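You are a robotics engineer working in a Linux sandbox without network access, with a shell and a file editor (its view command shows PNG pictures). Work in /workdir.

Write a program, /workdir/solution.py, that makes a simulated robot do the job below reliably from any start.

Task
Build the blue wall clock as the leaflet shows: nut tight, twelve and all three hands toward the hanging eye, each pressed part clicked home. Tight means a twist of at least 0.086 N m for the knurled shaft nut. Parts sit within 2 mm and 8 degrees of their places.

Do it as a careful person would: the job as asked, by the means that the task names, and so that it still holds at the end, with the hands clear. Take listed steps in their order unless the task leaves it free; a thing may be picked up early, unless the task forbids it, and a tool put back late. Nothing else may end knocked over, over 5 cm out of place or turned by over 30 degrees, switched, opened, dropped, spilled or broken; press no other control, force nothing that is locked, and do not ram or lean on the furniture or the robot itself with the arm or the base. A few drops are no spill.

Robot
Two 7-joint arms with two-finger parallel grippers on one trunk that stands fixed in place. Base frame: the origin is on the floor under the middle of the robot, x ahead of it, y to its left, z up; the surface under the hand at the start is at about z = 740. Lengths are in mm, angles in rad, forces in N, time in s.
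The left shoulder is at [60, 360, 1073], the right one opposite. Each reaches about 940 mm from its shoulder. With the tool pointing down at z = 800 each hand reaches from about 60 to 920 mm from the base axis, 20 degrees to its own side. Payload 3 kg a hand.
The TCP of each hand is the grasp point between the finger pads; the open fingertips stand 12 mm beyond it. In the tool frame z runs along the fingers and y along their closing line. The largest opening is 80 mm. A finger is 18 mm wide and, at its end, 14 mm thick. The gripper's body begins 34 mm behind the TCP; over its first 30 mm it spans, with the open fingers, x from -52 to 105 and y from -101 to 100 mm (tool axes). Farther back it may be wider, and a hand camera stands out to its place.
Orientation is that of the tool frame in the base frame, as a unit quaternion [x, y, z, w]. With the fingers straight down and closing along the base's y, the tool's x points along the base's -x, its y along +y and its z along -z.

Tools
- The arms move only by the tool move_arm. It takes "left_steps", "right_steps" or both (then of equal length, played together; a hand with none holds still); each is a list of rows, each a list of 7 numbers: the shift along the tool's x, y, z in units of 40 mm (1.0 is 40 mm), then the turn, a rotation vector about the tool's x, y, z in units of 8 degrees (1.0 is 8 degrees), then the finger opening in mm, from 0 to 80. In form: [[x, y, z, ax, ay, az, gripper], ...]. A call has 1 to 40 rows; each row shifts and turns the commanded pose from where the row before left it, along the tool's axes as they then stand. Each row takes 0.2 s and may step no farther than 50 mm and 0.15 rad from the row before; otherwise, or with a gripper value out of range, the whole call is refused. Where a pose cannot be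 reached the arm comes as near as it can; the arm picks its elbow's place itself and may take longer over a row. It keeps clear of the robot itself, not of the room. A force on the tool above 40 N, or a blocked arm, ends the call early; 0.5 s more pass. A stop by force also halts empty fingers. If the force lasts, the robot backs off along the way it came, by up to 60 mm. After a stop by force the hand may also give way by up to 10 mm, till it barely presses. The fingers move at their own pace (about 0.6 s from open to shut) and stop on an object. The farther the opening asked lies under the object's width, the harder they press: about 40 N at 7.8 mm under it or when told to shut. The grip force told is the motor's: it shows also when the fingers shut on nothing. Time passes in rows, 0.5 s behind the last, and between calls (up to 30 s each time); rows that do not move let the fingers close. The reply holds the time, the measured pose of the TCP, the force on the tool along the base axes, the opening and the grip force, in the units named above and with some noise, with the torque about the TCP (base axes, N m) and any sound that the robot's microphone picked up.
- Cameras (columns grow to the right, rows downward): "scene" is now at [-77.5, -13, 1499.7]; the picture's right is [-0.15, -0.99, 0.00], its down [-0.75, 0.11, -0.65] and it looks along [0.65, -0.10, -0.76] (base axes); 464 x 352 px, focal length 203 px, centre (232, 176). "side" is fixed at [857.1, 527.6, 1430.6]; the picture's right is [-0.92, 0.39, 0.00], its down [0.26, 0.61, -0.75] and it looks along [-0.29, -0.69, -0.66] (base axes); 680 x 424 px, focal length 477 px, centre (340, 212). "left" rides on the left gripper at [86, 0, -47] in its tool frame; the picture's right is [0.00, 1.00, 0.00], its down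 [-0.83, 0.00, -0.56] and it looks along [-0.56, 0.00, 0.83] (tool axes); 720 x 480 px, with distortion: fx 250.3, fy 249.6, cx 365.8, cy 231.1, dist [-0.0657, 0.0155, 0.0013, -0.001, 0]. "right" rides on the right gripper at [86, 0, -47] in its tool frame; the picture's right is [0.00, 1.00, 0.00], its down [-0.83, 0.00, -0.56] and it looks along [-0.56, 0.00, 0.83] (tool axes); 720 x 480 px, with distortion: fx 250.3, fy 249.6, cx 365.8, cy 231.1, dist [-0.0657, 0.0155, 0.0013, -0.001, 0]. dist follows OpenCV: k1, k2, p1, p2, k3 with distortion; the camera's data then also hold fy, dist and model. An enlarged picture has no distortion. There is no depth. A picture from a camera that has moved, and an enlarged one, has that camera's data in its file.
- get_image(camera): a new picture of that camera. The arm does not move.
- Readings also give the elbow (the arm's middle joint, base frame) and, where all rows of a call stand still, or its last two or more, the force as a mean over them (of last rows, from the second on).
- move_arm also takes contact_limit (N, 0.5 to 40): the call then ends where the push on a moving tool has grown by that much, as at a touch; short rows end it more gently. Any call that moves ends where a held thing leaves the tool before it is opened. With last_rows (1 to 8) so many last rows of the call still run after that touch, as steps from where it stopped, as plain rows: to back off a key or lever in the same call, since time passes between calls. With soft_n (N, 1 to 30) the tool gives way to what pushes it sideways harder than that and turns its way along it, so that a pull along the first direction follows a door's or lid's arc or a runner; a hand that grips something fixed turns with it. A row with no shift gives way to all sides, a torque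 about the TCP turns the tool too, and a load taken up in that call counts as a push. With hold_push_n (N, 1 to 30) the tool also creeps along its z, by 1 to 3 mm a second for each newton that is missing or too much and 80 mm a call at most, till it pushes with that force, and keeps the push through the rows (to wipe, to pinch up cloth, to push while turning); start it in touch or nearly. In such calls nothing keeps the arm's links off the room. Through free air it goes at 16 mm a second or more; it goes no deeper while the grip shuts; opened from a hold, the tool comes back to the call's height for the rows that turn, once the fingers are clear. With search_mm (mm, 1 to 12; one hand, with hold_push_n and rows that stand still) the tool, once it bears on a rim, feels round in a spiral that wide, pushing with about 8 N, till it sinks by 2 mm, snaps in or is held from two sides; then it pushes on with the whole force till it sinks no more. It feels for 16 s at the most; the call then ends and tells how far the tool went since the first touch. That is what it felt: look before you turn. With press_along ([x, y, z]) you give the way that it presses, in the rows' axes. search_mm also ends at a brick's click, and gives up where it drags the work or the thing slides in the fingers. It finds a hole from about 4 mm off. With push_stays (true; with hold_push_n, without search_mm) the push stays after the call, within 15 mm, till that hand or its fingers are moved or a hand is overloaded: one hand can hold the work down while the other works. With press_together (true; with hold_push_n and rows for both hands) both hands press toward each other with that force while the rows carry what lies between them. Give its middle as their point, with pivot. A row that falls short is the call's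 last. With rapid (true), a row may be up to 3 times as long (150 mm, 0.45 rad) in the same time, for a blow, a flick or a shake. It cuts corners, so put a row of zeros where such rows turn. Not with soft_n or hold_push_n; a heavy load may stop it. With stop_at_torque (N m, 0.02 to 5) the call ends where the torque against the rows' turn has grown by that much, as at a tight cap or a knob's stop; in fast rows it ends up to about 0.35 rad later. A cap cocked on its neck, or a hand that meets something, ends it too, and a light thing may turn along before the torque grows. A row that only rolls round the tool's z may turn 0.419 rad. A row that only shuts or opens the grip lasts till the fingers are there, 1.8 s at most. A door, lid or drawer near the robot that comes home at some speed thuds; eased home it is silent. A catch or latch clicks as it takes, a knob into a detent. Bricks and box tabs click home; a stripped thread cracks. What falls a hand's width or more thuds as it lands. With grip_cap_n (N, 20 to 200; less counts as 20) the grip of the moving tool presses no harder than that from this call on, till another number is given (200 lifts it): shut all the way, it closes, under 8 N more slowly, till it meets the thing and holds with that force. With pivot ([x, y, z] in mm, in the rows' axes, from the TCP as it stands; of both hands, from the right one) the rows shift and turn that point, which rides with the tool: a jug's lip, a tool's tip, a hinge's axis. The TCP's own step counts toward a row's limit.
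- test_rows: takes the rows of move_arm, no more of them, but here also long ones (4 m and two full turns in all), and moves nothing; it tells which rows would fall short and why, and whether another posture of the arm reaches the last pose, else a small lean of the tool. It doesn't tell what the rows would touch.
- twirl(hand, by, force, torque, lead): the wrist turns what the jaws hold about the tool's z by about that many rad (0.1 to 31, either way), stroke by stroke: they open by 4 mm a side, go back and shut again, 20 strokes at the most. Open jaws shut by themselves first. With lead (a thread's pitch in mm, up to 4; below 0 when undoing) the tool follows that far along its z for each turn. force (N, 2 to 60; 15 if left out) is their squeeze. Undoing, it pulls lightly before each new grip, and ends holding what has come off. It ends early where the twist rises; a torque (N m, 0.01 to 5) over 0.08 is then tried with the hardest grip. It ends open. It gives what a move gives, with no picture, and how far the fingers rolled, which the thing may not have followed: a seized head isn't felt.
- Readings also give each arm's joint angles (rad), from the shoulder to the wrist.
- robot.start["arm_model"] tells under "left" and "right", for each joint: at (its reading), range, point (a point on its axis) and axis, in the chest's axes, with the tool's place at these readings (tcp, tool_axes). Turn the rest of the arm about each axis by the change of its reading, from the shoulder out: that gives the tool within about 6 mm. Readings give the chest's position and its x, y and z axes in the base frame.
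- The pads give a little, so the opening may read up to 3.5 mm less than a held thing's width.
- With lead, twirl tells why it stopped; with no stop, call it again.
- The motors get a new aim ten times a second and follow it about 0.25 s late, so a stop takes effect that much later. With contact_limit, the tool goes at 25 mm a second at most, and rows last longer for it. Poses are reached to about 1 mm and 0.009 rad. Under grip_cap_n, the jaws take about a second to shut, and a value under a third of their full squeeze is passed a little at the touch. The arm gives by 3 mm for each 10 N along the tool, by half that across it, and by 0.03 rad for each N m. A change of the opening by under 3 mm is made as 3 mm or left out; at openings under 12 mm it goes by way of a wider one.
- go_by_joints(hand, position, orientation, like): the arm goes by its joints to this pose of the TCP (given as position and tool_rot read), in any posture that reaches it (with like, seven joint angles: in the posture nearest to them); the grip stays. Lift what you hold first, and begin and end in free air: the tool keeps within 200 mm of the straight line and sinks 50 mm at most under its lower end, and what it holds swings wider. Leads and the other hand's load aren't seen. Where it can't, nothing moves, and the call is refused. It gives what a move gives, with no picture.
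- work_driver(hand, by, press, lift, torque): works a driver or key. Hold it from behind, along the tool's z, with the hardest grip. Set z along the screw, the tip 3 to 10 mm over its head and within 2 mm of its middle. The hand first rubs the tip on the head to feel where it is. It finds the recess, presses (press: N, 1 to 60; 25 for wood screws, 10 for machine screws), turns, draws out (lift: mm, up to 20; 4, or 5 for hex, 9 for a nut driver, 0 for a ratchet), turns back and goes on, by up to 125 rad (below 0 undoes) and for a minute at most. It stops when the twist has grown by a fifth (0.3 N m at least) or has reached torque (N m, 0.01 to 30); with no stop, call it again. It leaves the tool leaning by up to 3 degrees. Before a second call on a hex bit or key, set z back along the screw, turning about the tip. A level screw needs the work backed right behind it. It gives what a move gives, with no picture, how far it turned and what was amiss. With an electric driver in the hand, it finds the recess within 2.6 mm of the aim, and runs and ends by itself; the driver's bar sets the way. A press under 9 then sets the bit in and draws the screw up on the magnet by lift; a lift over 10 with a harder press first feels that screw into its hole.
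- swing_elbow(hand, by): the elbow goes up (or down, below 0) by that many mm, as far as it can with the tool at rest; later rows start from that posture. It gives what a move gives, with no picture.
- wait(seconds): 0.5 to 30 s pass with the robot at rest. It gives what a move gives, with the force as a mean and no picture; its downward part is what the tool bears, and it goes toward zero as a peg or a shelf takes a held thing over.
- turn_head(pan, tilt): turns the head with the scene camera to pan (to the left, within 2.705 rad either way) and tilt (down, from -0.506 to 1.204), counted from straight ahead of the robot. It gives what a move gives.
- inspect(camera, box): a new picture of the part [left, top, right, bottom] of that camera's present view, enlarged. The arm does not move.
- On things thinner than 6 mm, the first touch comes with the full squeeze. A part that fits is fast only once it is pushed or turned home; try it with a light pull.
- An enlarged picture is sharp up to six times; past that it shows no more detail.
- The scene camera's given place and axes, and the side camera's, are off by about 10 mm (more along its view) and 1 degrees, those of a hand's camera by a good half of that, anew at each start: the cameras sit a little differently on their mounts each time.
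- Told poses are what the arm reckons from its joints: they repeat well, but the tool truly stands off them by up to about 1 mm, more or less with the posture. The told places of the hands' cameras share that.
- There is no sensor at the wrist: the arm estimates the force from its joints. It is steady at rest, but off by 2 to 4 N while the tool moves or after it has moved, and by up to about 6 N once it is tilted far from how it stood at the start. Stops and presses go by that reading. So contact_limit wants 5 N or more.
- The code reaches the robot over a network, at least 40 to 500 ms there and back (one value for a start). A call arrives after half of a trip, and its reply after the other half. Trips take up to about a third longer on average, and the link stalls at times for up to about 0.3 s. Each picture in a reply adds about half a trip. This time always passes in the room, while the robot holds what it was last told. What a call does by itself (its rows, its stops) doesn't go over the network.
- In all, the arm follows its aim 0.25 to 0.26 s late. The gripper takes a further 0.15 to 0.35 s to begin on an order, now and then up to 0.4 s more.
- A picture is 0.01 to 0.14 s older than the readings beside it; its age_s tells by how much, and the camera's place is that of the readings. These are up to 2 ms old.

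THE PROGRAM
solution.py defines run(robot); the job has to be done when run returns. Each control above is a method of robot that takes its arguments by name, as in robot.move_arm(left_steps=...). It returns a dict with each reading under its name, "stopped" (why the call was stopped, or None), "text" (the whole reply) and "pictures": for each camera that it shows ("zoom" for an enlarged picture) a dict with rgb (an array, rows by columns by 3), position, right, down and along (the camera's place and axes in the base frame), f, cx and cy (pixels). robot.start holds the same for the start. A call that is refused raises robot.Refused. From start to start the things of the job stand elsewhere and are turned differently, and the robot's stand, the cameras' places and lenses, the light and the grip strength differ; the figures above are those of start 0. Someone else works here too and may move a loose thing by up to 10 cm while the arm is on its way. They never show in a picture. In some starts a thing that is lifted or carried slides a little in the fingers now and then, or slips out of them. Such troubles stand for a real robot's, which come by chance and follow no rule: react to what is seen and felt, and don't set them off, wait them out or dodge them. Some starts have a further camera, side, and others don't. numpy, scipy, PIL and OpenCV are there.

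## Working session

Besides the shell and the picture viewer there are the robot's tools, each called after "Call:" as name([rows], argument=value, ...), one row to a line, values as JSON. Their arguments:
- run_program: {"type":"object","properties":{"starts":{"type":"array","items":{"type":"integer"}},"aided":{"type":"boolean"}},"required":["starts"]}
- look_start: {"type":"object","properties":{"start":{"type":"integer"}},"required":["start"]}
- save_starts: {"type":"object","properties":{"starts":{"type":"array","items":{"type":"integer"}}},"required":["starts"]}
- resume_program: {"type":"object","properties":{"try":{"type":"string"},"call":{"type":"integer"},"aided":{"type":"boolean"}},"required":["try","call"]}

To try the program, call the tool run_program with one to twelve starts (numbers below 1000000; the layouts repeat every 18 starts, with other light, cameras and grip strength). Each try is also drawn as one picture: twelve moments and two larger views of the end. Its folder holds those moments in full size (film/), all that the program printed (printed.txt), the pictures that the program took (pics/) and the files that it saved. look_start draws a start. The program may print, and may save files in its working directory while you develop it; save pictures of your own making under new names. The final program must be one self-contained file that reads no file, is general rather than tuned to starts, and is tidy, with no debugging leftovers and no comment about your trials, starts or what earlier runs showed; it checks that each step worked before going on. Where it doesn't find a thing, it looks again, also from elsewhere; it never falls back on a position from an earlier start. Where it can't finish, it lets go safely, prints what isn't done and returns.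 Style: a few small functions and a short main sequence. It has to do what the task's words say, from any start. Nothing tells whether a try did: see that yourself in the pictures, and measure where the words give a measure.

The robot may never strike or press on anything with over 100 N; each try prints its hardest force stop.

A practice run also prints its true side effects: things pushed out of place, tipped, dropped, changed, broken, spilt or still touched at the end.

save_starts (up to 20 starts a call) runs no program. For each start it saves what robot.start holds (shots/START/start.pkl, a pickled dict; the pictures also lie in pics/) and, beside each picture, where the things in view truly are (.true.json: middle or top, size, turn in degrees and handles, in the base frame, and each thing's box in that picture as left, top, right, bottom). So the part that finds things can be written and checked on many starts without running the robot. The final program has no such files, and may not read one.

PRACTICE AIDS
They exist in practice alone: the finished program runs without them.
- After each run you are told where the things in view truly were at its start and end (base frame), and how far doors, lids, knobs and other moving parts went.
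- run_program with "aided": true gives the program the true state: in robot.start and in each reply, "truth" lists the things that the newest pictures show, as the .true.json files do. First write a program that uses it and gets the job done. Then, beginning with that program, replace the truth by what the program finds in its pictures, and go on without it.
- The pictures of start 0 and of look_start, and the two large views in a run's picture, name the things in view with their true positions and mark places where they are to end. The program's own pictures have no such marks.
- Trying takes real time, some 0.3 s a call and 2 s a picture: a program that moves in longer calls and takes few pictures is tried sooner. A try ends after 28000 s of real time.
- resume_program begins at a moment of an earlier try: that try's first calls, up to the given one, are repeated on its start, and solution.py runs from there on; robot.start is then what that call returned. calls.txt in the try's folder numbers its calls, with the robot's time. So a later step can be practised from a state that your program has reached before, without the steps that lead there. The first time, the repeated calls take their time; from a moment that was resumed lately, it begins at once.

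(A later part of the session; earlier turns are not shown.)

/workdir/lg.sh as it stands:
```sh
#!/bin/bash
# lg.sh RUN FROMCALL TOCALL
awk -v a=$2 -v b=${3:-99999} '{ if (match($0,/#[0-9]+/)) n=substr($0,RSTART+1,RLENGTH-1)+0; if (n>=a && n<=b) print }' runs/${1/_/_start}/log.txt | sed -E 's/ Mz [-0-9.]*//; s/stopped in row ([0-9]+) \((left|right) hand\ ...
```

Call:
run_program(starts=[3,7,108,109,110,113,114,116,121,122,123,125], aided=true)

```text
start 3: the program ran to its end; ended at 610 s after 519 calls; force stops 1, the hardest at 40 N; side effects: none; picture: runs/020_start3/film.png
truly, at the start (base frame, mm): wooden clock case middle [571.0, 8.0, 751.0], turned -94.0 degrees; rubber shaft washer middle [407.0, 195.0, 760.0], turned -90.0 degrees; blue dial pan middle [556.0, 197.0, 760.0], turned -81.0 degrees; brass shaft washer middle [407.0, 140.0, 760.0], turned -90.0 degrees; quartz clock movement middle [407.0, -16.0, 759.0], turned 170.0 degrees; clock battery middle [321.0, 297.0, 747.0], turned 7.0 degrees; knurled shaft nut middle [407.0, 85.0, 762.0], turned -90.0 degrees; hour stud middle [393.0, -142.0, 761.0], turned -78.0 degrees; hour stud middle [350.0, -151.0, 761.0], turned -78.0 degrees; hour stud middle [402.0, -185.0, 761.0], turned -78.0 degrees; hour stud middle [359.0, -194.0, 761.0], turned -78.0 degrees; short clock hand middle [384.0, -243.0, 760.0], turned -78.0 degrees; long clock hand middle [404.0, -295.0, 760.0], turned -78.0 degrees; sweep hand middle [412.0, -350.0, 761.0], turned -78.0 degrees; glazed clock bezel middle [568.0, -237.0, 747.0], turned -92.0 degrees; hands board middle [394.0, -256.0, 750.0], turned -78.0 degrees
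truly, at the end (base frame, mm): wooden clock case middle [571.0, 8.0, 751.0], turned -94.0 degrees; rubber shaft washer middle [729.0, 140.0, 741.0], turned 89.0 degrees; blue dial pan middle [556.0, 197.0, 760.0], turned -81.0 degrees; brass shaft washer middle [730.0, 319.0, 741.0], turned -60.0 degrees; quartz clock movement middle [407.0, -16.0, 759.0], turned 170.0 degrees; clock battery middle [321.0, 297.0, 747.0], turned 7.0 degrees; knurled shaft nut middle [407.0, 85.0, 762.0], turned -90.0 degrees; hour stud middle [393.0, -142.0, 761.0], turned -78.0 degrees; hour stud middle [350.0, -151.0, 761.0], turned -78.0 degrees; hour stud middle [402.0, -185.0, 761.0], turned -78.0 degrees; hour stud middle [359.0, -194.0, 761.0], turned -78.0 degrees; short clock hand middle [384.0, -243.0, 760.0], turned -78.0 degrees; long clock hand middle [404.0, -295.0, 760.0], turned -78.0 degrees; sweep hand middle [412.0, -350.0, 761.0], turned -78.0 degrees; glazed clock bezel middle [568.0, -237.0, 747.0], turned -92.0 degrees; damaged dark wheel middle [470.0, -520.0, 787.0], turned -90.0 degrees

start 7: the program ran to its end; ended at 498 s after 478 calls; force stops 1, the hardest at 40 N; side effects: none; picture: runs/020_start7/film.png
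truly, at the start (base frame, mm): wooden clock case middle [596.0, 42.0, 751.0], turned -104.0 degrees; rubber shaft washer middle [407.0, 245.0, 760.0], turned -90.0 degrees; blue dial pan middle [585.0, 228.0, 760.0], turned -77.0 degrees; brass shaft washer middle [407.0, 190.0, 760.0], turned -90.0 degrees; quartz clock movement middle [404.0, 46.0, 759.0], turned -144.0 degrees; clock battery middle [323.0, 342.0, 747.0], turned 23.0 degrees; knurled shaft nut middle [407.0, 135.0, 762.0], turned -90.0 degrees; hour stud middle [412.0, -42.0, 761.0], turned -86.0 degrees; hour stud middle [369.0, -45.0, 761.0], turned -86.0 degrees; hour stud middle [416.0, -85.0, 761.0], turned -86.0 degrees; hour stud middle [372.0, -88.0, 761.0], turned -86.0 degrees; short clock hand middle [390.0, -140.0, 760.0], turned -86.0 degrees; long clock hand middle [403.0, -195.0, 760.0], turned -86.0 degrees; sweep hand middle [403.0, -250.0, 761.0], turned -86.0 degrees; glazed clock bezel middle [631.0, -214.0, 747.0], turned -174.0 degrees; dial rest middle [585.0, 228.0, 746.0], turned -77.0 degrees
truly, at the end (base frame, mm): wooden clock case middle [596.0, 42.0, 751.0], turned -104.0 degrees; rubber shaft washer middle [731.0, 319.0, 741.0], turned -91.0 degrees; blue dial pan middle [585.0, 228.0, 760.0], turned -77.0 degrees; brass shaft washer middle [730.0, 169.0, 741.0], turned -60.0 degrees; quartz clock movement middle [404.0, 46.0, 759.0], turned -144.0 degrees; clock battery middle [323.0, 342.0, 747.0], turned 23.0 degrees; knurled shaft nut middle [407.0, 135.0, 762.0], turned -90.0 degrees; hour stud middle [412.0, -42.0, 761.0], turned -86.0 degrees; hour stud middle [369.0, -45.0, 761.0], turned -86.0 degrees; hour stud middle [416.0, -85.0, 761.0], turned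 -86.0 degrees; hour stud middle [372.0, -88.0, 761.0], turned -86.0 degrees; short clock hand middle [390.0, -140.0, 760.0], turned -86.0 degrees; long clock hand middle [403.0, -195.0, 760.0], turned -86.0 degrees; sweep hand middle [403.0, -250.0, 761.0], turned -86.0 degrees; glazed clock bezel middle [631.0, -214.0, 747.0], turned -174.0 degrees; knurled pillar nut middle [535.0, -573.0, 827.0], turned -90.0 degrees

start 108: the program ran to its end; ended at 407 s after 322 calls; force stops 0; side effects: none; picture: runs/020_start108/film.png
truly, at the start (base frame, mm): wooden clock case middle [750.0, -16.0, 751.0], turned -106.0 degrees; rubber shaft washer middle [560.0, 171.0, 760.0], turned -90.0 degrees; blue dial pan middle [715.0, 158.0, 760.0], turned -83.0 degrees; brass shaft washer middle [561.0, 116.0, 760.0], turned -90.0 degrees; quartz clock movement middle [579.0, -30.0, 759.0], turned 17.0 degrees; clock battery middle [458.0, 83.0, 747.0], turned -90.0 degrees; knurled shaft nut middle [561.0, 61.0, 762.0], turned -90.0 degrees; hour stud middle [554.0, -120.0, 761.0], turned -79.0 degrees; hour stud middle [510.0, -129.0, 761.0], turned -79.0 degrees; hour stud middle [562.0, -164.0, 761.0], turned -79.0 degrees; hour stud middle [519.0, -172.0, 761.0], turned -79.0 degrees; short clock hand middle [544.0, -221.0, 760.0], turned -79.0 degrees; long clock hand middle [563.0, -274.0, 760.0], turned -79.0 degrees; sweep hand middle [571.0, -328.0, 761.0], turned -79.0 degrees; glazed clock bezel middle [724.0, -310.0, 747.0], turned -89.0 degrees; hands board middle [554.0, -235.0, 750.0], turned -79.0 degrees
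truly, at the end (base frame, mm): wooden clock case middle [750.0, -17.0, 751.0], turned -106.0 degrees; rubber shaft washer middle [736.0, -14.0, 763.0], turned -105.0 degrees; blue dial pan middle [737.0, -14.0, 772.0], turned -106.0 degrees; brass shaft washer middle [737.0, -13.0, 771.0], turned -101.0 degrees; quartz clock movement middle [741.0, -15.0, 764.0], turned -106.0 degrees; clock battery middle [718.0, -9.0, 754.0], turned -106.0 degrees; knurled shaft nut middle [561.0, 61.0, 762.0], turned -90.0 degrees; hour stud middle [554.0, -120.0, 761.0], turned -79.0 degrees; hour stud middle [510.0, -129.0, 761.0], turned -79.0 degrees; hour stud middle [562.0, -164.0, 761.0], turned -79.0 degrees; hour stud middle [519.0, -172.0, 761.0], turned -79.0 degrees; short clock hand middle [544.0, -221.0, 760.0], turned -79.0 degrees; long clock hand middle [563.0, -274.0, 760.0], turned -79.0 degrees; sweep hand middle [571.0, -328.0, 761.0], turned -79.0 degrees; glazed clock bezel middle [724.0, -310.0, 747.0], turned -89.0 degrees; damaged dark wheel middle [620.0, -520.0, 787.0], turned -90.0 degrees
brass washer: it is not seen in its seat
brass washer: it is not where it was
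Stopped: the brass washer is not to be seen. Not done: brass washer, nut, stud at 12, stud at 3, stud at 6, stud at 9, short hand, long hand, sweep hand, bezel

start 109: the program ran to its end; ended at 1015 s after 654 calls; force stops 2, the hardest at 43 N; side effects: none; picture: runs/020_start109/film.png
truly, at the start (base frame, mm): wooden clock case middle [644.0, 10.0, 751.0], turned -83.0 degrees; rubber shaft washer middle [464.0, 222.0, 760.0], turned -88.0 degrees; blue dial pan middle [636.0, 198.0, 760.0], turned -78.0 degrees; brass shaft washer middle [466.0, 167.0, 760.0], turned -88.0 degrees; quartz clock movement middle [478.0, 29.0, 759.0], turned -87.0 degrees; clock battery middle [416.0, 348.0, 754.0], turned 90.0 degrees; knurled shaft nut middle [468.0, 112.0, 762.0], turned -88.0 degrees; hour stud middle [498.0, -48.0, 761.0], turned -95.0 degrees; hour stud middle [454.0, -44.0, 761.0], turned -95.0 degrees; hour stud middle [494.0, -92.0, 761.0], turned -95.0 degrees; hour stud middle [450.0, -88.0, 761.0], turned -95.0 degrees; short clock hand middle [460.0, -142.0, 760.0], turned -95.0 degrees; long clock hand middle [464.0, -198.0, 760.0], turned -95.0 degrees; sweep hand middle [456.0, -252.0, 761.0], turned -95.0 degrees; glazed clock bezel middle [649.0, -227.0, 747.0], turned 120.0 degrees; hands board middle [466.0, -158.0, 750.0], turned -95.0 degrees
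truly, at the end (base frame, mm): wooden clock case middle [649.0, 18.0, 751.0], turned -76.0 degrees; rubber shaft washer middle [636.0, 15.0, 763.0], turned -99.0 degrees; blue dial pan middle [637.0, 15.0, 772.0], turned -76.0 degrees; brass shaft washer middle [636.0, 15.0, 766.0], turned -91.0 degrees; quartz clock movement middle [641.0, 16.0, 764.0], turned -76.0 degrees; clock battery middle [618.0, 10.0, 754.0], turned -77.0 degrees; knurled shaft nut middle [636.0, 15.0, 773.0], turned 0.0 degrees; hour stud middle [624.0, 64.0, 766.0], turned -127.0 degrees; hour stud middle [686.0, 27.0, 766.0], turned -35.0 degrees; hour stud middle [587.0, 2.0, 766.0], turned -36.0 degrees; hour stud middle [649.0, -35.0, 766.0], turned -127.0 degrees; short clock hand middle [650.0, 19.0, 776.0], turned -76.0 degrees; long clock hand middle [464.0, -197.0, 760.0], turned -95.0 degrees; sweep hand middle [456.0, -252.0, 761.0], turned -95.0 degrees; glazed clock bezel middle [649.0, -227.0, 747.0], turned 120.0 degrees; knurled pillar nut middle [585.0, -573.0, 827.0], turned -90.0 degrees
short hand: it did not go in
short hand: it did not go in
short hand: it did not go in
short hand: it has not clicked
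short hand: it has not clicked
short hand: it has not clicked
short hand: it has not clicked
short hand: it has not clicked
Stopped: the short hand is not fast in its place. Not done: short hand, long hand, sweep hand, bezel

start 110: the program ran to its end; ended at 905 s after 718 calls; force stops 1, the hardest at 43 N; side effects: none; picture: runs/020_start110/film.png
truly, at the start (base frame, mm): wooden clock case middle [674.0, 212.0, 751.0], turned 85.0 degrees; rubber shaft washer middle [480.0, 388.0, 760.0], turned -97.0 degrees; blue dial pan middle [717.0, 404.0, 760.0], turned -78.0 degrees; brass shaft washer middle [473.0, 333.0, 760.0], turned -97.0 degrees; quartz clock movement middle [482.0, 185.0, 759.0], turned 7.0 degrees; clock battery middle [567.0, 469.0, 747.0], turned 160.0 degrees; knurled shaft nut middle [466.0, 279.0, 762.0], turned -97.0 degrees; hour stud middle [507.0, 83.0, 761.0], turned -86.0 degrees; hour stud middle [463.0, 79.0, 761.0], turned -86.0 degrees; hour stud middle [511.0, 39.0, 761.0], turned -86.0 degrees; hour stud middle [467.0, 35.0, 761.0], turned -86.0 degrees; short clock hand middle [486.0, -16.0, 760.0], turned -86.0 degrees; long clock hand middle [499.0, -71.0, 760.0], turned -86.0 degrees; sweep hand middle [500.0, -126.0, 761.0], turned -86.0 degrees; glazed clock bezel middle [678.0, -28.0, 747.0], turned 81.0 degrees; washer board middle [478.0, 378.0, 750.0], turned -97.0 degrees
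truly, at the end (base frame, mm): wooden clock case middle [674.0, 217.0, 751.0], turned 88.0 degrees; rubber shaft washer middle [688.0, 216.0, 763.0], turned -107.0 degrees; blue dial pan middle [688.0, 217.0, 772.0], turned 88.0 degrees; brass shaft washer middle [688.0, 217.0, 766.0], turned -118.0 degrees; quartz clock movement middle [683.0, 217.0, 764.0], turned 88.0 degrees; clock battery middle [707.0, 216.0, 754.0], turned 89.0 degrees; knurled shaft nut middle [688.0, 216.0, 769.0], turned -133.0 degrees; hour stud middle [686.0, 166.0, 766.0], turned -147.0 degrees; hour stud middle [637.0, 219.0, 766.0], turned -57.0 degrees; hour stud middle [690.0, 268.0, 766.0], turned -148.0 degrees; hour stud middle [739.0, 215.0, 766.0], turned -41.0 degrees; short clock hand middle [673.0, 217.0, 775.0], turned 88.0 degrees; long clock hand middle [665.0, 218.0, 778.0], turned 87.0 degrees; sweep hand middle [668.0, 217.0, 782.0], turned 88.0 degrees; glazed clock bezel middle [688.0, 217.0, 782.0], turned 89.0 degrees; train bridge middle [635.0, -510.0, 818.0], turned -90.0 degrees
stud at 12: it has not clicked
The clock is built.

start 113: the program ran to its end; ended at 881 s after 741 calls; force stops 1, the hardest at 43 N; side effects: none; picture: runs/020_start113/film.png
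truly, at the start (base frame, mm): wooden clock case middle [729.0, 135.0, 751.0], turned -90.0 degrees; rubber shaft washer middle [548.0, 343.0, 760.0], turned -87.0 degrees; blue dial pan middle [725.0, 359.0, 760.0], turned -76.0 degrees; brass shaft washer middle [551.0, 288.0, 760.0], turned -87.0 degrees; quartz clock movement middle [585.0, 115.0, 759.0], turned -34.0 degrees; clock battery middle [588.0, 513.0, 747.0], turned 81.0 degrees; knurled shaft nut middle [553.0, 233.0, 762.0], turned -87.0 degrees; hour stud middle [540.0, 10.0, 761.0], turned -89.0 degrees; hour stud middle [496.0, 9.0, 761.0], turned -89.0 degrees; hour stud middle [542.0, -34.0, 761.0], turned -89.0 degrees; hour stud middle [498.0, -35.0, 761.0], turned -89.0 degrees; short clock hand middle [513.0, -87.0, 760.0], turned -89.0 degrees; long clock hand middle [524.0, -142.0, 760.0], turned -89.0 degrees; sweep hand middle [522.0, -197.0, 761.0], turned -89.0 degrees; glazed clock bezel middle [774.0, -80.0, 747.0], turned -174.0 degrees; washer board middle [549.0, 333.0, 750.0], turned -87.0 degrees
truly, at the end (base frame, mm): wooden clock case middle [725.0, 138.0, 751.0], turned -89.0 degrees; rubber shaft washer middle [712.0, 137.0, 763.0], turned -102.0 degrees; blue dial pan middle [712.0, 137.0, 772.0], turned -89.0 degrees; brass shaft washer middle [712.0, 137.0, 766.0], turned -87.0 degrees; quartz clock movement middle [717.0, 137.0, 764.0], turned -89.0 degrees; clock battery middle [693.0, 137.0, 755.0], turned -88.0 degrees; knurled shaft nut middle [712.0, 137.0, 769.0], turned -123.0 degrees; hour stud middle [713.0, 86.0, 766.0], turned -148.0 degrees; hour stud middle [661.0, 136.0, 766.0], turned -36.0 degrees; hour stud middle [763.0, 138.0, 766.0], turned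 -42.0 degrees; hour stud middle [710.0, 188.0, 766.0], turned -132.0 degrees; short clock hand middle [726.0, 138.0, 775.0], turned -88.0 degrees; long clock hand middle [735.0, 138.0, 778.0], turned -88.0 degrees; sweep hand middle [732.0, 137.0, 782.0], turned -90.0 degrees; glazed clock bezel middle [712.0, 137.0, 782.0], turned 92.0 degrees; knurled pillar nut middle [685.0, -473.0, 827.0], turned -90.0 degrees
battery: it has left the fingers
stud at 6: it has not clicked
long hand: it has left the fingers
The clock is built.

start 114: the program ran to its end; ended at 1154 s after 738 calls; force stops 0; side effects: none; picture: runs/020_start114/film.png
truly, at the start (base frame, mm): wooden clock case middle [743.0, 90.0, 751.0], turned -74.0 degrees; rubber shaft washer middle [549.0, 394.0, 760.0], turned -91.0 degrees; blue dial pan middle [766.0, 330.0, 760.0], turned -105.0 degrees; brass shaft washer middle [548.0, 339.0, 760.0], turned -91.0 degrees; quartz clock movement middle [585.0, 121.0, 759.0], turned -81.0 degrees; clock battery middle [597.0, 397.0, 756.0], turned 13.0 degrees; knurled shaft nut middle [547.0, 284.0, 762.0], turned -91.0 degrees; hour stud middle [544.0, 15.0, 761.0], turned -88.0 degrees; hour stud middle [500.0, 14.0, 761.0], turned -88.0 degrees; hour stud middle [545.0, -29.0, 761.0], turned -88.0 degrees; hour stud middle [501.0, -30.0, 761.0], turned -88.0 degrees; short clock hand middle [518.0, -83.0, 760.0], turned -88.0 degrees; long clock hand middle [529.0, -137.0, 760.0], turned -88.0 degrees; sweep hand middle [528.0, -192.0, 761.0], turned -88.0 degrees; glazed clock bezel middle [733.0, -154.0, 747.0], turned 128.0 degrees; washer board middle [548.0, 384.0, 750.0], turned -91.0 degrees
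truly, at the end (base frame, mm): wooden clock case middle [745.0, 86.0, 751.0], turned -73.0 degrees; rubber shaft washer middle [733.0, 83.0, 763.0], turned -117.0 degrees; blue dial pan middle [733.0, 82.0, 772.0], turned -73.0 degrees; brass shaft washer middle [733.0, 83.0, 766.0], turned -124.0 degrees; quartz clock movement middle [737.0, 84.0, 764.0], turned -73.0 degrees; clock battery middle [714.0, 77.0, 754.0], turned -73.0 degrees; knurled shaft nut middle [732.0, 83.0, 769.0], turned -136.0 degrees; hour stud middle [684.0, 67.0, 766.0], turned -35.0 degrees; hour stud middle [747.0, 33.0, 766.0], turned -116.0 degrees; hour stud middle [718.0, 131.0, 766.0], turned -87.0 degrees; hour stud middle [781.0, 97.0, 766.0], turned -26.0 degrees; short clock hand middle [746.0, 87.0, 775.0], turned -73.0 degrees; long clock hand middle [755.0, 90.0, 778.0], turned -73.0 degrees; sweep hand middle [752.0, 88.0, 782.0], turned -73.0 degrees; glazed clock bezel middle [733.0, 82.0, 782.0], turned 107.0 degrees; knurled pillar nut middle [685.0, -473.0, 827.0], turned -90.0 degrees
dial: it has left the fingers
stud at 12: it has not clicked
The clock is built.

start 116: the program ran to its end; ended at 882 s after 691 calls; force stops 1, the hardest at 43 N; side effects: none; picture: runs/020_start116/film.png
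truly, at the start (base frame, mm): wooden clock case middle [672.0, 117.0, 751.0], turned 148.0 degrees; rubber shaft washer middle [445.0, 401.0, 760.0], turned -100.0 degrees; blue dial pan middle [653.0, 354.0, 760.0], turned -120.0 degrees; brass shaft washer middle [436.0, 347.0, 760.0], turned -100.0 degrees; quartz clock movement middle [432.0, 201.0, 759.0], turned -76.0 degrees; clock battery middle [385.0, 504.0, 747.0], turned -161.0 degrees; knurled shaft nut middle [426.0, 292.0, 762.0], turned -100.0 degrees; hour stud middle [489.0, 110.0, 761.0], turned -95.0 degrees; hour stud middle [445.0, 114.0, 761.0], turned -95.0 degrees; hour stud middle [485.0, 66.0, 761.0], turned -95.0 degrees; hour stud middle [442.0, 70.0, 761.0], turned -95.0 degrees; short clock hand middle [451.0, 16.0, 760.0], turned -95.0 degrees; long clock hand middle [455.0, -39.0, 760.0], turned -95.0 degrees; sweep hand middle [447.0, -94.0, 761.0], turned -95.0 degrees; glazed clock bezel middle [739.0, -110.0, 747.0], turned 156.0 degrees; hands board middle [457.0, 0.0, 750.0], turned -95.0 degrees
truly, at the end (base frame, mm): wooden clock case middle [671.0, 118.0, 751.0], turned 149.0 degrees; rubber shaft washer middle [678.0, 130.0, 763.0], turned -116.0 degrees; blue dial pan middle [678.0, 130.0, 772.0], turned 149.0 degrees; brass shaft washer middle [677.0, 130.0, 766.0], turned -118.0 degrees; quartz clock movement middle [675.0, 126.0, 764.0], turned 149.0 degrees; clock battery middle [687.0, 146.0, 754.0], turned 149.0 degrees; knurled shaft nut middle [678.0, 130.0, 769.0], turned -135.0 degrees; hour stud middle [704.0, 173.0, 766.0], turned -4.0 degrees; hour stud middle [634.0, 156.0, 766.0], turned -95.0 degrees; hour stud middle [652.0, 86.0, 766.0], turned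 -6.0 degrees; hour stud middle [722.0, 103.0, 766.0], turned -96.0 degrees; short clock hand middle [670.0, 117.0, 775.0], turned 149.0 degrees; long clock hand middle [665.0, 110.0, 778.0], turned 148.0 degrees; sweep hand middle [667.0, 113.0, 782.0], turned 148.0 degrees; glazed clock bezel middle [678.0, 130.0, 782.0], turned 149.0 degrees; train bridge middle [585.0, -510.0, 818.0], turned -90.0 degrees
stud at 9: it has not clicked
The clock is built.

start 121: the program ran to its end; ended at 656 s after 494 calls; force stops 0; side effects: none; picture: runs/020_start121/film.png
truly, at the start (base frame, mm): wooden clock case middle [749.0, 116.0, 751.0], turned -98.0 degrees; rubber shaft washer middle [556.0, 346.0, 760.0], turned -93.0 degrees; blue dial pan middle [750.0, 366.0, 760.0], turned -101.0 degrees; brass shaft washer middle [553.0, 291.0, 760.0], turned -93.0 degrees; quartz clock movement middle [584.0, 134.0, 759.0], turned -107.0 degrees; clock battery middle [601.0, 507.0, 747.0], turned -140.0 degrees; knurled shaft nut middle [551.0, 236.0, 762.0], turned -93.0 degrees; hour stud middle [596.0, 44.0, 761.0], turned -102.0 degrees; hour stud middle [553.0, 53.0, 761.0], turned -102.0 degrees; hour stud middle [587.0, 1.0, 761.0], turned -102.0 degrees; hour stud middle [544.0, 10.0, 761.0], turned -102.0 degrees; short clock hand middle [547.0, -45.0, 760.0], turned -102.0 degrees; long clock hand middle [544.0, -100.0, 760.0], turned -102.0 degrees; sweep hand middle [529.0, -153.0, 761.0], turned -102.0 degrees; glazed clock bezel middle [738.0, -78.0, 747.0], turned 75.0 degrees; washer board middle [555.0, 336.0, 750.0], turned -93.0 degrees
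truly, at the end (base frame, mm): wooden clock case middle [750.0, 117.0, 751.0], turned -98.0 degrees; rubber shaft washer middle [737.0, 119.0, 763.0], turned -116.0 degrees; blue dial pan middle [737.0, 119.0, 772.0], turned -98.0 degrees; brass shaft washer middle [737.0, 119.0, 766.0], turned -100.0 degrees; quartz clock movement middle [742.0, 118.0, 764.0], turned -98.0 degrees; clock battery middle [718.0, 121.0, 754.0], turned -98.0 degrees; knurled shaft nut middle [737.0, 119.0, 772.0], turned 81.0 degrees; hour stud middle [729.0, 68.0, 766.0], turned -172.0 degrees; hour stud middle [686.0, 126.0, 766.0], turned -81.0 degrees; hour stud middle [674.0, 24.0, 745.0], turned -138.0 degrees; hour stud middle [787.0, 111.0, 766.0], turned -86.0 degrees; short clock hand middle [546.0, -45.0, 760.0], turned -102.0 degrees; long clock hand middle [544.0, -101.0, 760.0], turned -102.0 degrees; sweep hand middle [528.0, -154.0, 761.0], turned -102.0 degrees; glazed clock bezel middle [738.0, -78.0, 747.0], turned 75.0 degrees; knurled pillar nut middle [685.0, -473.0, 827.0], turned -90.0 degrees
stud at 9: it has left the fingers
Stopped: the stud at 9 is not to be seen. Not done: stud at 9, short hand, long hand, sweep hand, bezel

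start 122: the program ran to its end; ended at 748 s after 658 calls; force stops 0; side effects: none; picture: runs/020_start122/film.png
truly, at the start (base frame, mm): wooden clock case middle [726.0, 146.0, 751.0], turned -80.0 degrees; rubber shaft washer middle [538.0, 376.0, 760.0], turned -83.0 degrees; blue dial pan middle [719.0, 362.0, 760.0], turned -82.0 degrees; brass shaft washer middle [545.0, 322.0, 760.0], turned -83.0 degrees; quartz clock movement middle [569.0, 159.0, 759.0], turned 147.0 degrees; clock battery middle [604.0, 460.0, 747.0], turned -176.0 degrees; knurled shaft nut middle [552.0, 267.0, 762.0], turned -83.0 degrees; hour stud middle [561.0, 25.0, 761.0], turned -95.0 degrees; hour stud middle [518.0, 28.0, 761.0], turned -95.0 degrees; hour stud middle [558.0, -19.0, 761.0], turned -95.0 degrees; hour stud middle [514.0, -15.0, 761.0], turned -95.0 degrees; short clock hand middle [524.0, -69.0, 760.0], turned -95.0 degrees; long clock hand middle [529.0, -125.0, 760.0], turned -95.0 degrees; sweep hand middle [521.0, -180.0, 761.0], turned -95.0 degrees; glazed clock bezel middle [763.0, -111.0, 747.0], turned 162.0 degrees; damaged dark wheel middle [620.0, -370.0, 787.0], turned -90.0 degrees
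truly, at the end (base frame, mm): wooden clock case middle [725.0, 148.0, 751.0], turned -80.0 degrees; rubber shaft washer middle [712.0, 145.0, 763.0], turned -109.0 degrees; blue dial pan middle [711.0, 146.0, 772.0], turned -80.0 degrees; brass shaft washer middle [711.0, 146.0, 766.0], turned -104.0 degrees; quartz clock movement middle [717.0, 146.0, 764.0], turned -80.0 degrees; clock battery middle [693.0, 142.0, 754.0], turned -80.0 degrees; knurled shaft nut middle [712.0, 145.0, 769.0], turned -108.0 degrees; hour stud middle [720.0, 95.0, 766.0], turned -145.0 degrees; hour stud middle [703.0, 196.0, 766.0], turned -142.0 degrees; hour stud middle [661.0, 137.0, 766.0], turned -55.0 degrees; hour stud middle [762.0, 154.0, 766.0], turned -41.0 degrees; short clock hand middle [726.0, 148.0, 775.0], turned -81.0 degrees; long clock hand middle [735.0, 149.0, 778.0], turned -81.0 degrees; sweep hand middle [731.0, 149.0, 782.0], turned -81.0 degrees; glazed clock bezel middle [711.0, 146.0, 782.0], turned 100.0 degrees; knurled pillar nut middle [685.0, -473.0, 827.0], turned -90.0 degrees
The clock is built.

start 123: the program ran to its end; ended at 1012 s after 809 calls; force stops 3, the hardest at 43 N; side effects: none; picture: runs/020_start123/film.png
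truly, at the start (base frame, mm): wooden clock case middle [639.0, -44.0, 751.0], turned -88.0 degrees; rubber shaft washer middle [458.0, 231.0, 760.0], turned -91.0 degrees; blue dial pan middle [605.0, 178.0, 760.0], turned -83.0 degrees; brass shaft washer middle [457.0, 176.0, 760.0], turned -91.0 degrees; quartz clock movement middle [430.0, -7.0, 759.0], turned -138.0 degrees; clock battery middle [559.0, 321.0, 747.0], turned 39.0 degrees; knurled shaft nut middle [456.0, 121.0, 762.0], turned -91.0 degrees; hour stud middle [469.0, -115.0, 761.0], turned -82.0 degrees; hour stud middle [426.0, -121.0, 761.0], turned -82.0 degrees; hour stud middle [475.0, -158.0, 761.0], turned -82.0 degrees; hour stud middle [432.0, -165.0, 761.0], turned -82.0 degrees; short clock hand middle [454.0, -215.0, 760.0], turned -82.0 degrees; long clock hand middle [470.0, -268.0, 760.0], turned -82.0 degrees; sweep hand middle [475.0, -323.0, 761.0], turned -82.0 degrees; glazed clock bezel middle [730.0, -269.0, 747.0], turned 84.0 degrees; hands board middle [463.0, -229.0, 750.0], turned -82.0 degrees
truly, at the end (base frame, mm): wooden clock case middle [648.0, -45.0, 751.0], turned -90.0 degrees; rubber shaft washer middle [634.0, -45.0, 763.0], turned -121.0 degrees; blue dial pan middle [635.0, -45.0, 772.0], turned -91.0 degrees; brass shaft washer middle [634.0, -45.0, 766.0], turned -108.0 degrees; quartz clock movement middle [640.0, -45.0, 764.0], turned -90.0 degrees; clock battery middle [616.0, -45.0, 754.0], turned -91.0 degrees; knurled shaft nut middle [635.0, -45.0, 769.0], turned -143.0 degrees; hour stud middle [635.0, 6.0, 766.0], turned -126.0 degrees; hour stud middle [634.0, -96.0, 766.0], turned -112.0 degrees; hour stud middle [686.0, -46.0, 766.0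], turned -38.0 degrees; hour stud middle [584.0, -44.0, 766.0], turned -23.0 degrees; short clock hand middle [649.0, -46.0, 775.0], turned -92.0 degrees; long clock hand middle [658.0, -50.0, 778.0], turned -102.0 degrees; sweep hand middle [655.0, -45.0, 782.0], turned -90.0 degrees; glazed clock bezel middle [635.0, -45.0, 782.0], turned 89.0 degrees; knurled pillar nut middle [585.0, -573.0, 827.0], turned -90.0 degrees
stud at 3: it has not clicked
stud at 6: the clock is not where it was
long hand: it has left the fingers
long hand: it has left the fingers
bezel: it has not clicked
bezel: it is not seen in its seat
The clock is built.

start 125: the program ran to its end; ended at 869 s after 746 calls; force stops 0; side effects: none; picture: runs/020_start125/film.png
truly, at the start (base frame, mm): wooden clock case middle [741.0, 109.0, 751.0], turned -89.0 degrees; rubber shaft washer middle [543.0, 352.0, 760.0], turned -98.0 degrees; blue dial pan middle [725.0, 304.0, 760.0], turned -99.0 degrees; brass shaft washer middle [535.0, 298.0, 760.0], turned -98.0 degrees; quartz clock movement middle [562.0, 145.0, 759.0], turned 38.0 degrees; clock battery middle [482.0, 390.0, 753.0], turned -10.0 degrees; knurled shaft nut middle [528.0, 243.0, 762.0], turned -98.0 degrees; hour stud middle [597.0, 52.0, 761.0], turned -87.0 degrees; hour stud middle [553.0, 50.0, 761.0], turned -87.0 degrees; hour stud middle [599.0, 8.0, 761.0], turned -87.0 degrees; hour stud middle [555.0, 6.0, 761.0], turned -87.0 degrees; short clock hand middle [573.0, -46.0, 760.0], turned -87.0 degrees; long clock hand middle [585.0, -101.0, 760.0], turned -87.0 degrees; sweep hand middle [584.0, -156.0, 761.0], turned -87.0 degrees; glazed clock bezel middle [758.0, -148.0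, 747.0], turned -169.0 degrees; hands board middle [581.0, -61.0, 750.0], turned -87.0 degrees
truly, at the end (base frame, mm): wooden clock case middle [745.0, 53.0, 751.0], turned -85.0 degrees; rubber shaft washer middle [731.0, 51.0, 763.0], turned -108.0 degrees; blue dial pan middle [731.0, 52.0, 772.0], turned -85.0 degrees; brass shaft washer middle [731.0, 51.0, 766.0], turned -109.0 degrees; quartz clock movement middle [736.0, 52.0, 764.0], turned -85.0 degrees; clock battery middle [712.0, 50.0, 755.0], turned -85.0 degrees; knurled shaft nut middle [731.0, 51.0, 769.0], turned -124.0 degrees; hour stud middle [727.0, 102.0, 766.0], turned -144.0 degrees; hour stud middle [735.0, 1.0, 766.0], turned -141.0 degrees; hour stud middle [680.0, 48.0, 766.0], turned -54.0 degrees; hour stud middle [782.0, 56.0, 766.0], turned -52.0 degrees; short clock hand middle [746.0, 52.0, 775.0], turned -87.0 degrees; long clock hand middle [755.0, 53.0, 778.0], turned -85.0 degrees; sweep hand middle [751.0, 52.0, 782.0], turned -87.0 degrees; glazed clock bezel middle [731.0, 52.0, 782.0], turned -86.0 degrees; knurled pillar nut middle [685.0, -473.0, 827.0], turned -90.0 degrees
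battery: it has left the fingers
stud at 12: it has not clicked
The clock is built.
```

```bash
cd /workdir
grep -h "PINCH\|pinch trouble" runs/020_start[37]/log.txt | cut -c1-170; grep -h "^hand#" runs/020_start3/log.txt | cut -c1-100 | head -8
```

```text
PINCH brass washer (5, 0, 20) width 18.7 7.7 0.0 0.0 z 752.6 752.6 grasp [ 0.8  -0.22 12.01]
PINCH brass washer (12, 0, 20) width 18.7 8.4 0.0 0.0 z 752.4 752.3 grasp [ 2.32 -0.32 11.58]
PINCH brass washer (5, 0, 200) width 18.5 0.0 0.0 0.0 z 752.4 752.1 grasp [ 0.76  0.2  11.24]
PINCH brass washer (0, 0, 20) width 18.7 0.0 0.0 0.0 z 752.3 752.3 grasp [ 0.04  0.28 12.05]
PINCH brass washer (5, 10, 20) width 18.5 7.7 0.0 0.0 z 753.9 753.7 grasp [-5.17  0.53 12.69]
PINCH brass washer (5, 22, 20) width 18.7 0.0 0.0 0.0 z 754.9 754.9 grasp [-6.2   0.07 12.94]
PINCH brass washer (20, 0, 20) width 18.7 0.0 0.0 0.0 z 752.6 752.5 grasp [ 1.86  0.79 12.14]
PINCH brass washer (5, 10, 200) width 18.2 0.0 0.0 0.0 z 753.7 753.7 grasp [-5.61  0.66 12.54]
PINCH brass washer (5, 0, 20) width 18.7 7.9 0.0 0.0 z 752.5 752.5 grasp [ 1.15  0.33 12.13]
PINCH brass washer (12, 22, 200) width 18.2 0.0 0.0 0.0 z 754.9 754.9 grasp [-5.95  0.35 13.14]
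PINCH rubber washer (5, 0, 20) width 17.5 17.3 17.3 17.3 z 752.5 752.4 grasp [ 0.56  0.25 12.17]
PINCH rubber washer (12, 0, 20) width 17.3 17.0 17.0 17.0 z 752.4 752.5 grasp [ 1.07  0.21 11.65]
PINCH rubber washer (5, 0, 200) width 16.1 16.1 16.1 16.1 z 752.4 752.4 grasp [-0.55  0.17 11.88]
PINCH rubber washer (0, 0, 20) width 17.0 17.0 17.0 17.0 z 752.3 752.3 grasp [ 0.53 -0.33 11.69]
PINCH rubber washer (5, 10, 20) width 17.0 17.0 17.0 17.0 z 753.6 753.6 grasp [-5.59  0.22 12.36]
PINCH rubber washer (5, 22, 20) width 16.8 16.8 16.8 16.8 z 754.9 754.6 grasp [-5.79 -0.33 12.63]
pinch trouble it has left the fingers
PINCH rubber washer (20, 0, 20) width 17.3 17.3 17.3 17.3 z 752.6 752.3 grasp [ 1.14  0.66 11.38]
PINCH rubber washer (5, 10, 200) width 15.6 15.6 15.6 15.6 z 753.7 753.7 grasp [-5.26 -1.03 12.48]
PINCH rubber washer (5, 0, 20) width 17.5 17.3 17.3 17.3 z 752.3 752.3 grasp [ 0.54  0.45 11.76]
PINCH rubber washer (12, 22, 200) width 15.6 15.6 15.6 15.6 z 754.7 754.7 grasp [-6.15 -0.19 12.74]
PINCH rubber washer (5, 0, 20) width 17.3 17.3 17.3 17.3 z 752.6 752.6 grasp [ 0.26  0.27 12.19]
PINCH rubber washer (12, 0, 20) width 17.3 17.0 17.0 17.0 z 752.7 752.7 grasp [ 1.03  0.81 12.05]
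PINCH rubber washer (5, 0, 200) width 15.6 15.6 15.6 15.6 z 752.5 752.5 grasp [-0.03  1.42 11.86]
PINCH rubber washer (0, 0, 20) width 17.0 17.0 17.0 17.0 z 752.5 752.6 grasp [ 1.000e-02 -1.000e-02  1.218e+01]
PINCH rubber washer (5, 10, 20) width 17.3 17.3 17.3 17.3 z 753.8 753.8 grasp [-5.58  0.62 12.57]
PINCH rubber washer (5, 22, 20) width 0.0 0.0 0.0 0.0 z 754.6 756.7 grasp [-5.81  0.29 15.51]
PINCH rubber washer (20, 0, 20) width 17.3 17.0 17.0 17.0 z 752.4 752.5 grasp [ 1.2   0.26 11.79]
PINCH rubber washer (5, 10, 200) width 15.6 15.6 15.6 15.6 z 753.8 753.8 grasp [-5.34 -0.73 12.55]
PINCH rubber washer (5, 0, 20) width 17.0 17.0 17.0 17.0 z 752.6 752.6 grasp [ 0.32  0.12 12.4 ]
PINCH rubber washer (12, 22, 200) width 15.3 15.3 15.3 15.3 z 755.0 754.8 grasp [-4.44  0.86 12.85]
pinch trouble the left arm did not get through
pinch trouble it is not where it was
pinch trouble it is not where it was
pinch trouble it is not where it was
pinch trouble it is not where it was
pinch trouble it is not where it was
pinch trouble it is not where it was
pinch trouble it is not where it was
pinch trouble it is not where it was
pinch trouble it is not where it was
hand#302 rubber washer [-0.55 0.30 -11.45 | 0.2 0.1 -0.0] q0.43 was [-0.56 0.25 -12.17 | 0.2 0.1 -0.
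hand#325 rubber washer [-1.08 0.48 -11.73 | 0.3 0.3 0.1] q0.45 was [-1.07 0.21 -11.65 | 0.3 0.5 0.1]
hand#347 rubber washer [0.55 0.45 -11.62 | 0.3 0.1 0.0] q0.44 was [0.55 0.17 -11.88 | 0.3 0.1 -0.0] 
hand#370 rubber washer [-0.53 -0.14 -11.63 | -0.1 0.1 -0.1] q0.41 was [-0.53 -0.33 -11.69 | -0.1 0.2
hand#392 rubber washer [5.59 0.22 -12.36 | -0.0 -9.8 0.0] q0.07 was [5.59 0.22 -12.36 | -0.0 -9.8 0.
hand#415 rubber washer [5.79 -0.33 -12.63 | -0.0 -21.7 -0.0] q0.13 was [5.79 -0.33 -12.63 | -0.0 -21
hand#443 rubber washer [-1.13 0.47 -10.88 | 0.3 0.2 0.0] q0.43 was [-1.14 0.66 -11.38 | 0.3 -0.0 -0.
hand#464 rubber washer [5.26 -1.03 -12.48 | -0.1 -9.7 0.0] q0.07 was [5.26 -1.03 -12.48 | -0.1 -9.7 
```

```bash
cd /workdir && cat > at.sh <<'E'
#!/bin/bash
# at.sh RUN PATTERN FROM TO [nth]: log around a pattern's call number
n=$(awk -v p="$2" -v k=${5:-1} '{ if (match($0,/#[0-9]+/)) n=substr($0,RSTART+1,RLENGTH-1)+0; if (index($0,p) && ++c==k) {print n; exit} }' runs/${1/_/_start}/log.txt)
./lg.sh $1 $((n+$3)) $((n+$4)) | sed -E 's/ free \[.*//; s/stopped in row ([0-9]+) \((left|right) hand\): the force on the tool changed.*/TOUCH/; s/ clock \[.*//'
E
chmod +x at.sh; W=190 ./at.sh 020_109 "insert nut" 0 32; echo; W=190 ./at.sh 020_121 "insert nut" 4 32
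```

```text
  #244 l [468.9 113.4 778.2 | -30.1] w16.8/0 g31 F -1.0 0.1 -2.2
==== #244 insert nut
  #245 l [633.4 8.2 806.0 | -36.4] w16.8/0 g31 F 0.4 0.3 -2.1
see#246 see_clock dial [632.78 8.8 766.4 | -81.4] q0.93 d[-0.66 -0.55 0.61 | -0.1]
hand#247 nut [-0.42 0.02 -10.2 | 0.1 -0.6 0.1] q0.94 was [-0.38 0.03 -10.31 | 0.1]
  #248 l [634.5 7.9 794.3 | -36.7 -0.0 -0.5] w16.8/0 g31 F 1.1 0.5 -1.6
  #249 l [633.3 8.1 793.7 | -36.7] w16.8/0 g31 F 1.2 1.0 -1.9
   off after settle [-0.15 -0.47 17.04 | 44.8 -0.5 -0.3]
  #250 l [633.4 7.8 781.7 | -36.7] w16.8/0 g30 F 0.1 -1.0 -1.8 contact=6 | TOUCH
   off after lower [0.16 -0.41 5.04 | 44.8 -0.5 -0.3]
  #251 l [633.4 7.8 781.7 | -36.7] w16.8/0 g31 F 0.0 -1.0 -1.6
  #252 l [633.4 7.8 781.7 | -36.7] w22.8/23 g0 F 0.2 -1.0 -1.5
  #253 l [633.2 7.9 816.0 | -36.7] w22.8/23 g0 F 1.3 1.2 -2.2
==== #253 fasten nut
==== #253 check nut
see#254 see_clock dial [633.25 8.34 765.86 | -81.3] q0.96 d[-0.12 -0.14 0.21 | 0.1]
see#255 check nut [632.16 8.74 772.26 | -81.3] q0.94 d[-0.56 -1.02 2.44 | -0.0]
   check z 5.59
==== #255 screw_down nut
  #256 l [633.6 7.6 785.2 | 68.5] w27.9/28 g0 F -0.4 0.2 -0.5
  #257 l [633.6 8.2 782.4 | 68.5] w27.9/28 g0 F 0.0 -0.6 -0.9
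  #258 l [633.3 8.0 781.3 | 68.4] w27.9/28 g0 F -0.2 -0.9 -0.7
  #259 l [633.2 8.1 781.4 | 68.5] w17.0/0 g31 F -0.7 -0.2 -0.6 grip_ca=200
  #260 l [633.2 8.0 781.4 | 68.5] w17.0/0 g31 F -5.2 2.8 11.2 hold_pu=10
  #261 l [633.2 7.9 781.0 | -6.2 -0.5 0.1] w17.0/0 g31 F -2.6 2.5 7.7 hold_pu=10
see#262 see_clock dial [633.21 8.19 766.18 | -81.3] q0.87 d[0.16 0.03 0.32 | 35.0]
  #263 l [633.1 8.0 780.7 | -81.4] w17.0/0 g31 F -4.8 3.2 10.3 hold_pu=10
see#264 see_clock dial [633.23 8.38 766.19 | -81.3] q0.95 d[-0.19 -0.06 0.0 | 35.0]
  #265 l [633.0 8.0 780.4 | -156.5] w17.0/0 g31 F -5.6 5.4 12.0 hold_pu=10
see#266 see_clock dial [633.28 8.36 765.91 | -81.2] q0.89 d[0.01 0.05 -0.28 | 35.1]
  #267 l [633.1 7.7 780.0 | 128.4] w17.0/0 g31 F -5.5 1.2 10.3 hold_pu=10
see#268 see_clock dial [633.51 7.77 765.96 | -81.1] q0.88 d[0.42 0.46 0.05 | 35.0]
  #269 l [633.1 7.7 780.0 | 128.4] w17.0/0 g31 F -5.2 1.1 9.6
  #270 l [633.1 7.7 780.0 | 128.4] w17.0/0 g31 F -0.6 -1.7 3.4
  #271 l [633.1 7.7 780.0 | 128.4] w28.1/28 g0 F 0.4 -0.6 -0.6
  #272 l [632.4 8.8 781.5 | 68.7] w28.1/28 g0 F -0.1 0.5 -1.4
  #273 l [633.8 8.0 781.6 | 68.6] w28.1/28 g0 F -0.8 0.2 -1.5
  #274 l [633.6 8.1 781.6 | 68.6] w17.2/0 g31 F -1.3 0.3 -1.3 grip_ca=200
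  #275 l [633.7 8.1 781.5 | 68.6] w17.2/0 g31 F -6.2 3.8 10.4 hold_pu=10
  #276 l [633.7 7.8 781.2 | -6.4] w17.2/0 g31 F -5.5 4.8 10.8 hold_pu=10

  #246 l [736.8 119.1 794.5 | -23.1] w17.0/0 g33 F -0.1 1.5 0.6
  #247 l [735.8 119.0 794.2 | -23.1] w17.0/0 g33 F -0.2 0.8 -0.4
   off after settle [0.14 -0.02 17.18 | 75.2]
  #248 l [736.0 119.4 781.6 | -23.1] w17.0/0 g33 F 0.3 2.0 0.8 contact=6 | TOUCH
   off after lower [-0.29 0.12 4.58 | 75.2]
  #249 l [736.0 119.4 781.6 | -23.1] w17.0/0 g32 F 0.2 2.0 0.4
  #250 l [736.0 119.4 781.6 | -23.1] w23.0/23 g0 F 0.2 1.9 0.3
  #251 l [735.6 119.7 816.1 | -23.1] w23.0/23 g0 F 0.0 0.5 -1.1
==== #251 fasten nut
==== #251 check nut
see#252 see_clock dial [735.73 120.01 765.94 | -98.1] q0.98 d[-0.79 -0.11 -0.14 | -0.0]
see#253 check nut [734.59 120.39 772.56 | -98.1] q0.89 d[-0.21 -1.18 2.66 | -0.0]
   check z 5.81
==== #253 screw_down nut
  #254 l [735.9 119.8 785.5 | 80.3] w28.0/28 g0 F 0.1 0.6 0.2
  #255 l [736.2 119.7 782.3 | 80.3] w28.0/28 g0 F -0.4 0.7 -1.0
  #256 l [736.1 119.7 781.3 | 80.3] w28.0/28 g0 F 0.3 1.0 -0.7
  #257 l [736.1 119.7 781.3 | 80.3] w16.8/0 g33 F -0.8 0.8 -0.6 grip_ca=200
  #258 l [736.1 119.7 781.3 | 80.3] w16.8/0 g33 F -6.1 2.7 10.3 hold_pu=10
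  #259 l [735.9 119.7 780.9 | 5.3] w16.8/0 g32 F -6.1 2.4 10.5 hold_pu=10
see#260 see_clock dial [735.97 120.03 766.2 | -98.2] q0.93 d[-0.17 0.16 0.26 | 34.9]
  #261 l [735.8 119.8 780.6 | -69.5] w16.8/0 g33 F -4.7 3.3 10.1 hold_pu=10
see#262 see_clock dial [735.8 119.85 766.08 | -98.1] q0.96 d[0.24 0.0 -0.12 | 35.1]
  #263 l [735.8 119.6 780.2 | -144.6] w16.8/0 g33 F -5.9 2.9 8.6 hold_pu=10
see#264 see_clock dial [735.68 119.75 765.84 | -98.1] q0.94 d[0.16 -0.02 -0.23 | 35.1]
  #265 l [735.7 119.4 779.9 | 140.3] w16.8/0 g33 F -4.9 1.5 11.3 hold_pu=10
see#266 see_clock dial [735.72 119.67 765.77 | -98.1] q0.93 d[0.03 0.09 -0.07 | 34.9]
  #267 l [735.7 119.4 779.9 | 140.4] w16.8/0 g33 F -5.0 1.7 11.5
  #268 l [735.7 119.4 780.0 | 140.4] w16.8/0 g33 F -1.7 0.3 4.3
  #269 l [735.0 119.4 780.0 | 140.4] w16.8/0 g33 F -2.3 1.5 2.5
  #270 l [735.0 119.4 779.9 | 140.4] w27.8/28 g0 F -0.7 0.9 0.8
  #271 l [734.9 119.6 783.0 | 80.4] w27.8/28 g0 F -0.4 0.6 1.0
  #272 l [735.7 120.1 782.2 | 80.3] w27.8/28 g0 F -1.4 0.7 0.7
  #273 l [735.7 119.8 782.2 | 80.3] w27.8/28 g0 F -1.2 0.8 0.8
  #274 l [735.8 119.6 780.8 | 80.3] w27.8/28 g0 F -1.2 1.1 0.0
```

```bash
cd /workdir && python3 sh.py 600 2 020_3r:302,347 020_3:302 020_7r:$(grep "^hand#" runs/020_start7/log.txt | head -1 | sed -E 's/hand#([0-9]+).*/\1/'); W=150 ./at.sh 020_3 "PINCH brass" -11 -2
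```

```text
  #98 l [730.7 319.1 762.7 | -0.3] w29.8/30 g0 F 0.1 -0.4 0.6
  #99 l [730.6 320.4 760.7 | -0.3] w29.8/30 g0 F -0.7 0.2 1.2
  #100 l [731.0 320.2 752.7 | -0.3] w29.8/30 g0 F -0.7 1.5 1.7 contact=6 | TOUCH
  #101 l [731.0 320.1 752.6 | -0.3] w29.8/30 g0 F -1.5 1.2 4.3 hold_pu=5
  #102 l [731.1 320.4 752.6 | -0.3] w18.7/0 g18 F 0.1 2.1 4.7 grip_ca=20
  #103 l [731.1 320.4 752.6 | -0.3] w18.7/0 g18 F 0.0 2.1 4.6
  #104 l [731.1 320.4 752.6 | -0.3] w18.7/0 g18 F 0.0 2.0 4.6
  #105 l [731.1 320.4 752.6 | -0.3] w18.7/0 g18 F 0.6 1.4 0.8
  #106 l [730.8 320.3 758.4 | -0.3] w7.7/0 g0 F -1.1 0.8 -0.6  | stopped in row 3 (left hand): the held thing left the tool
  #107 l [730.9 320.3 778.4 | -0.3] w0.0/0 g0 F 0.8 1.0 -1.0
```

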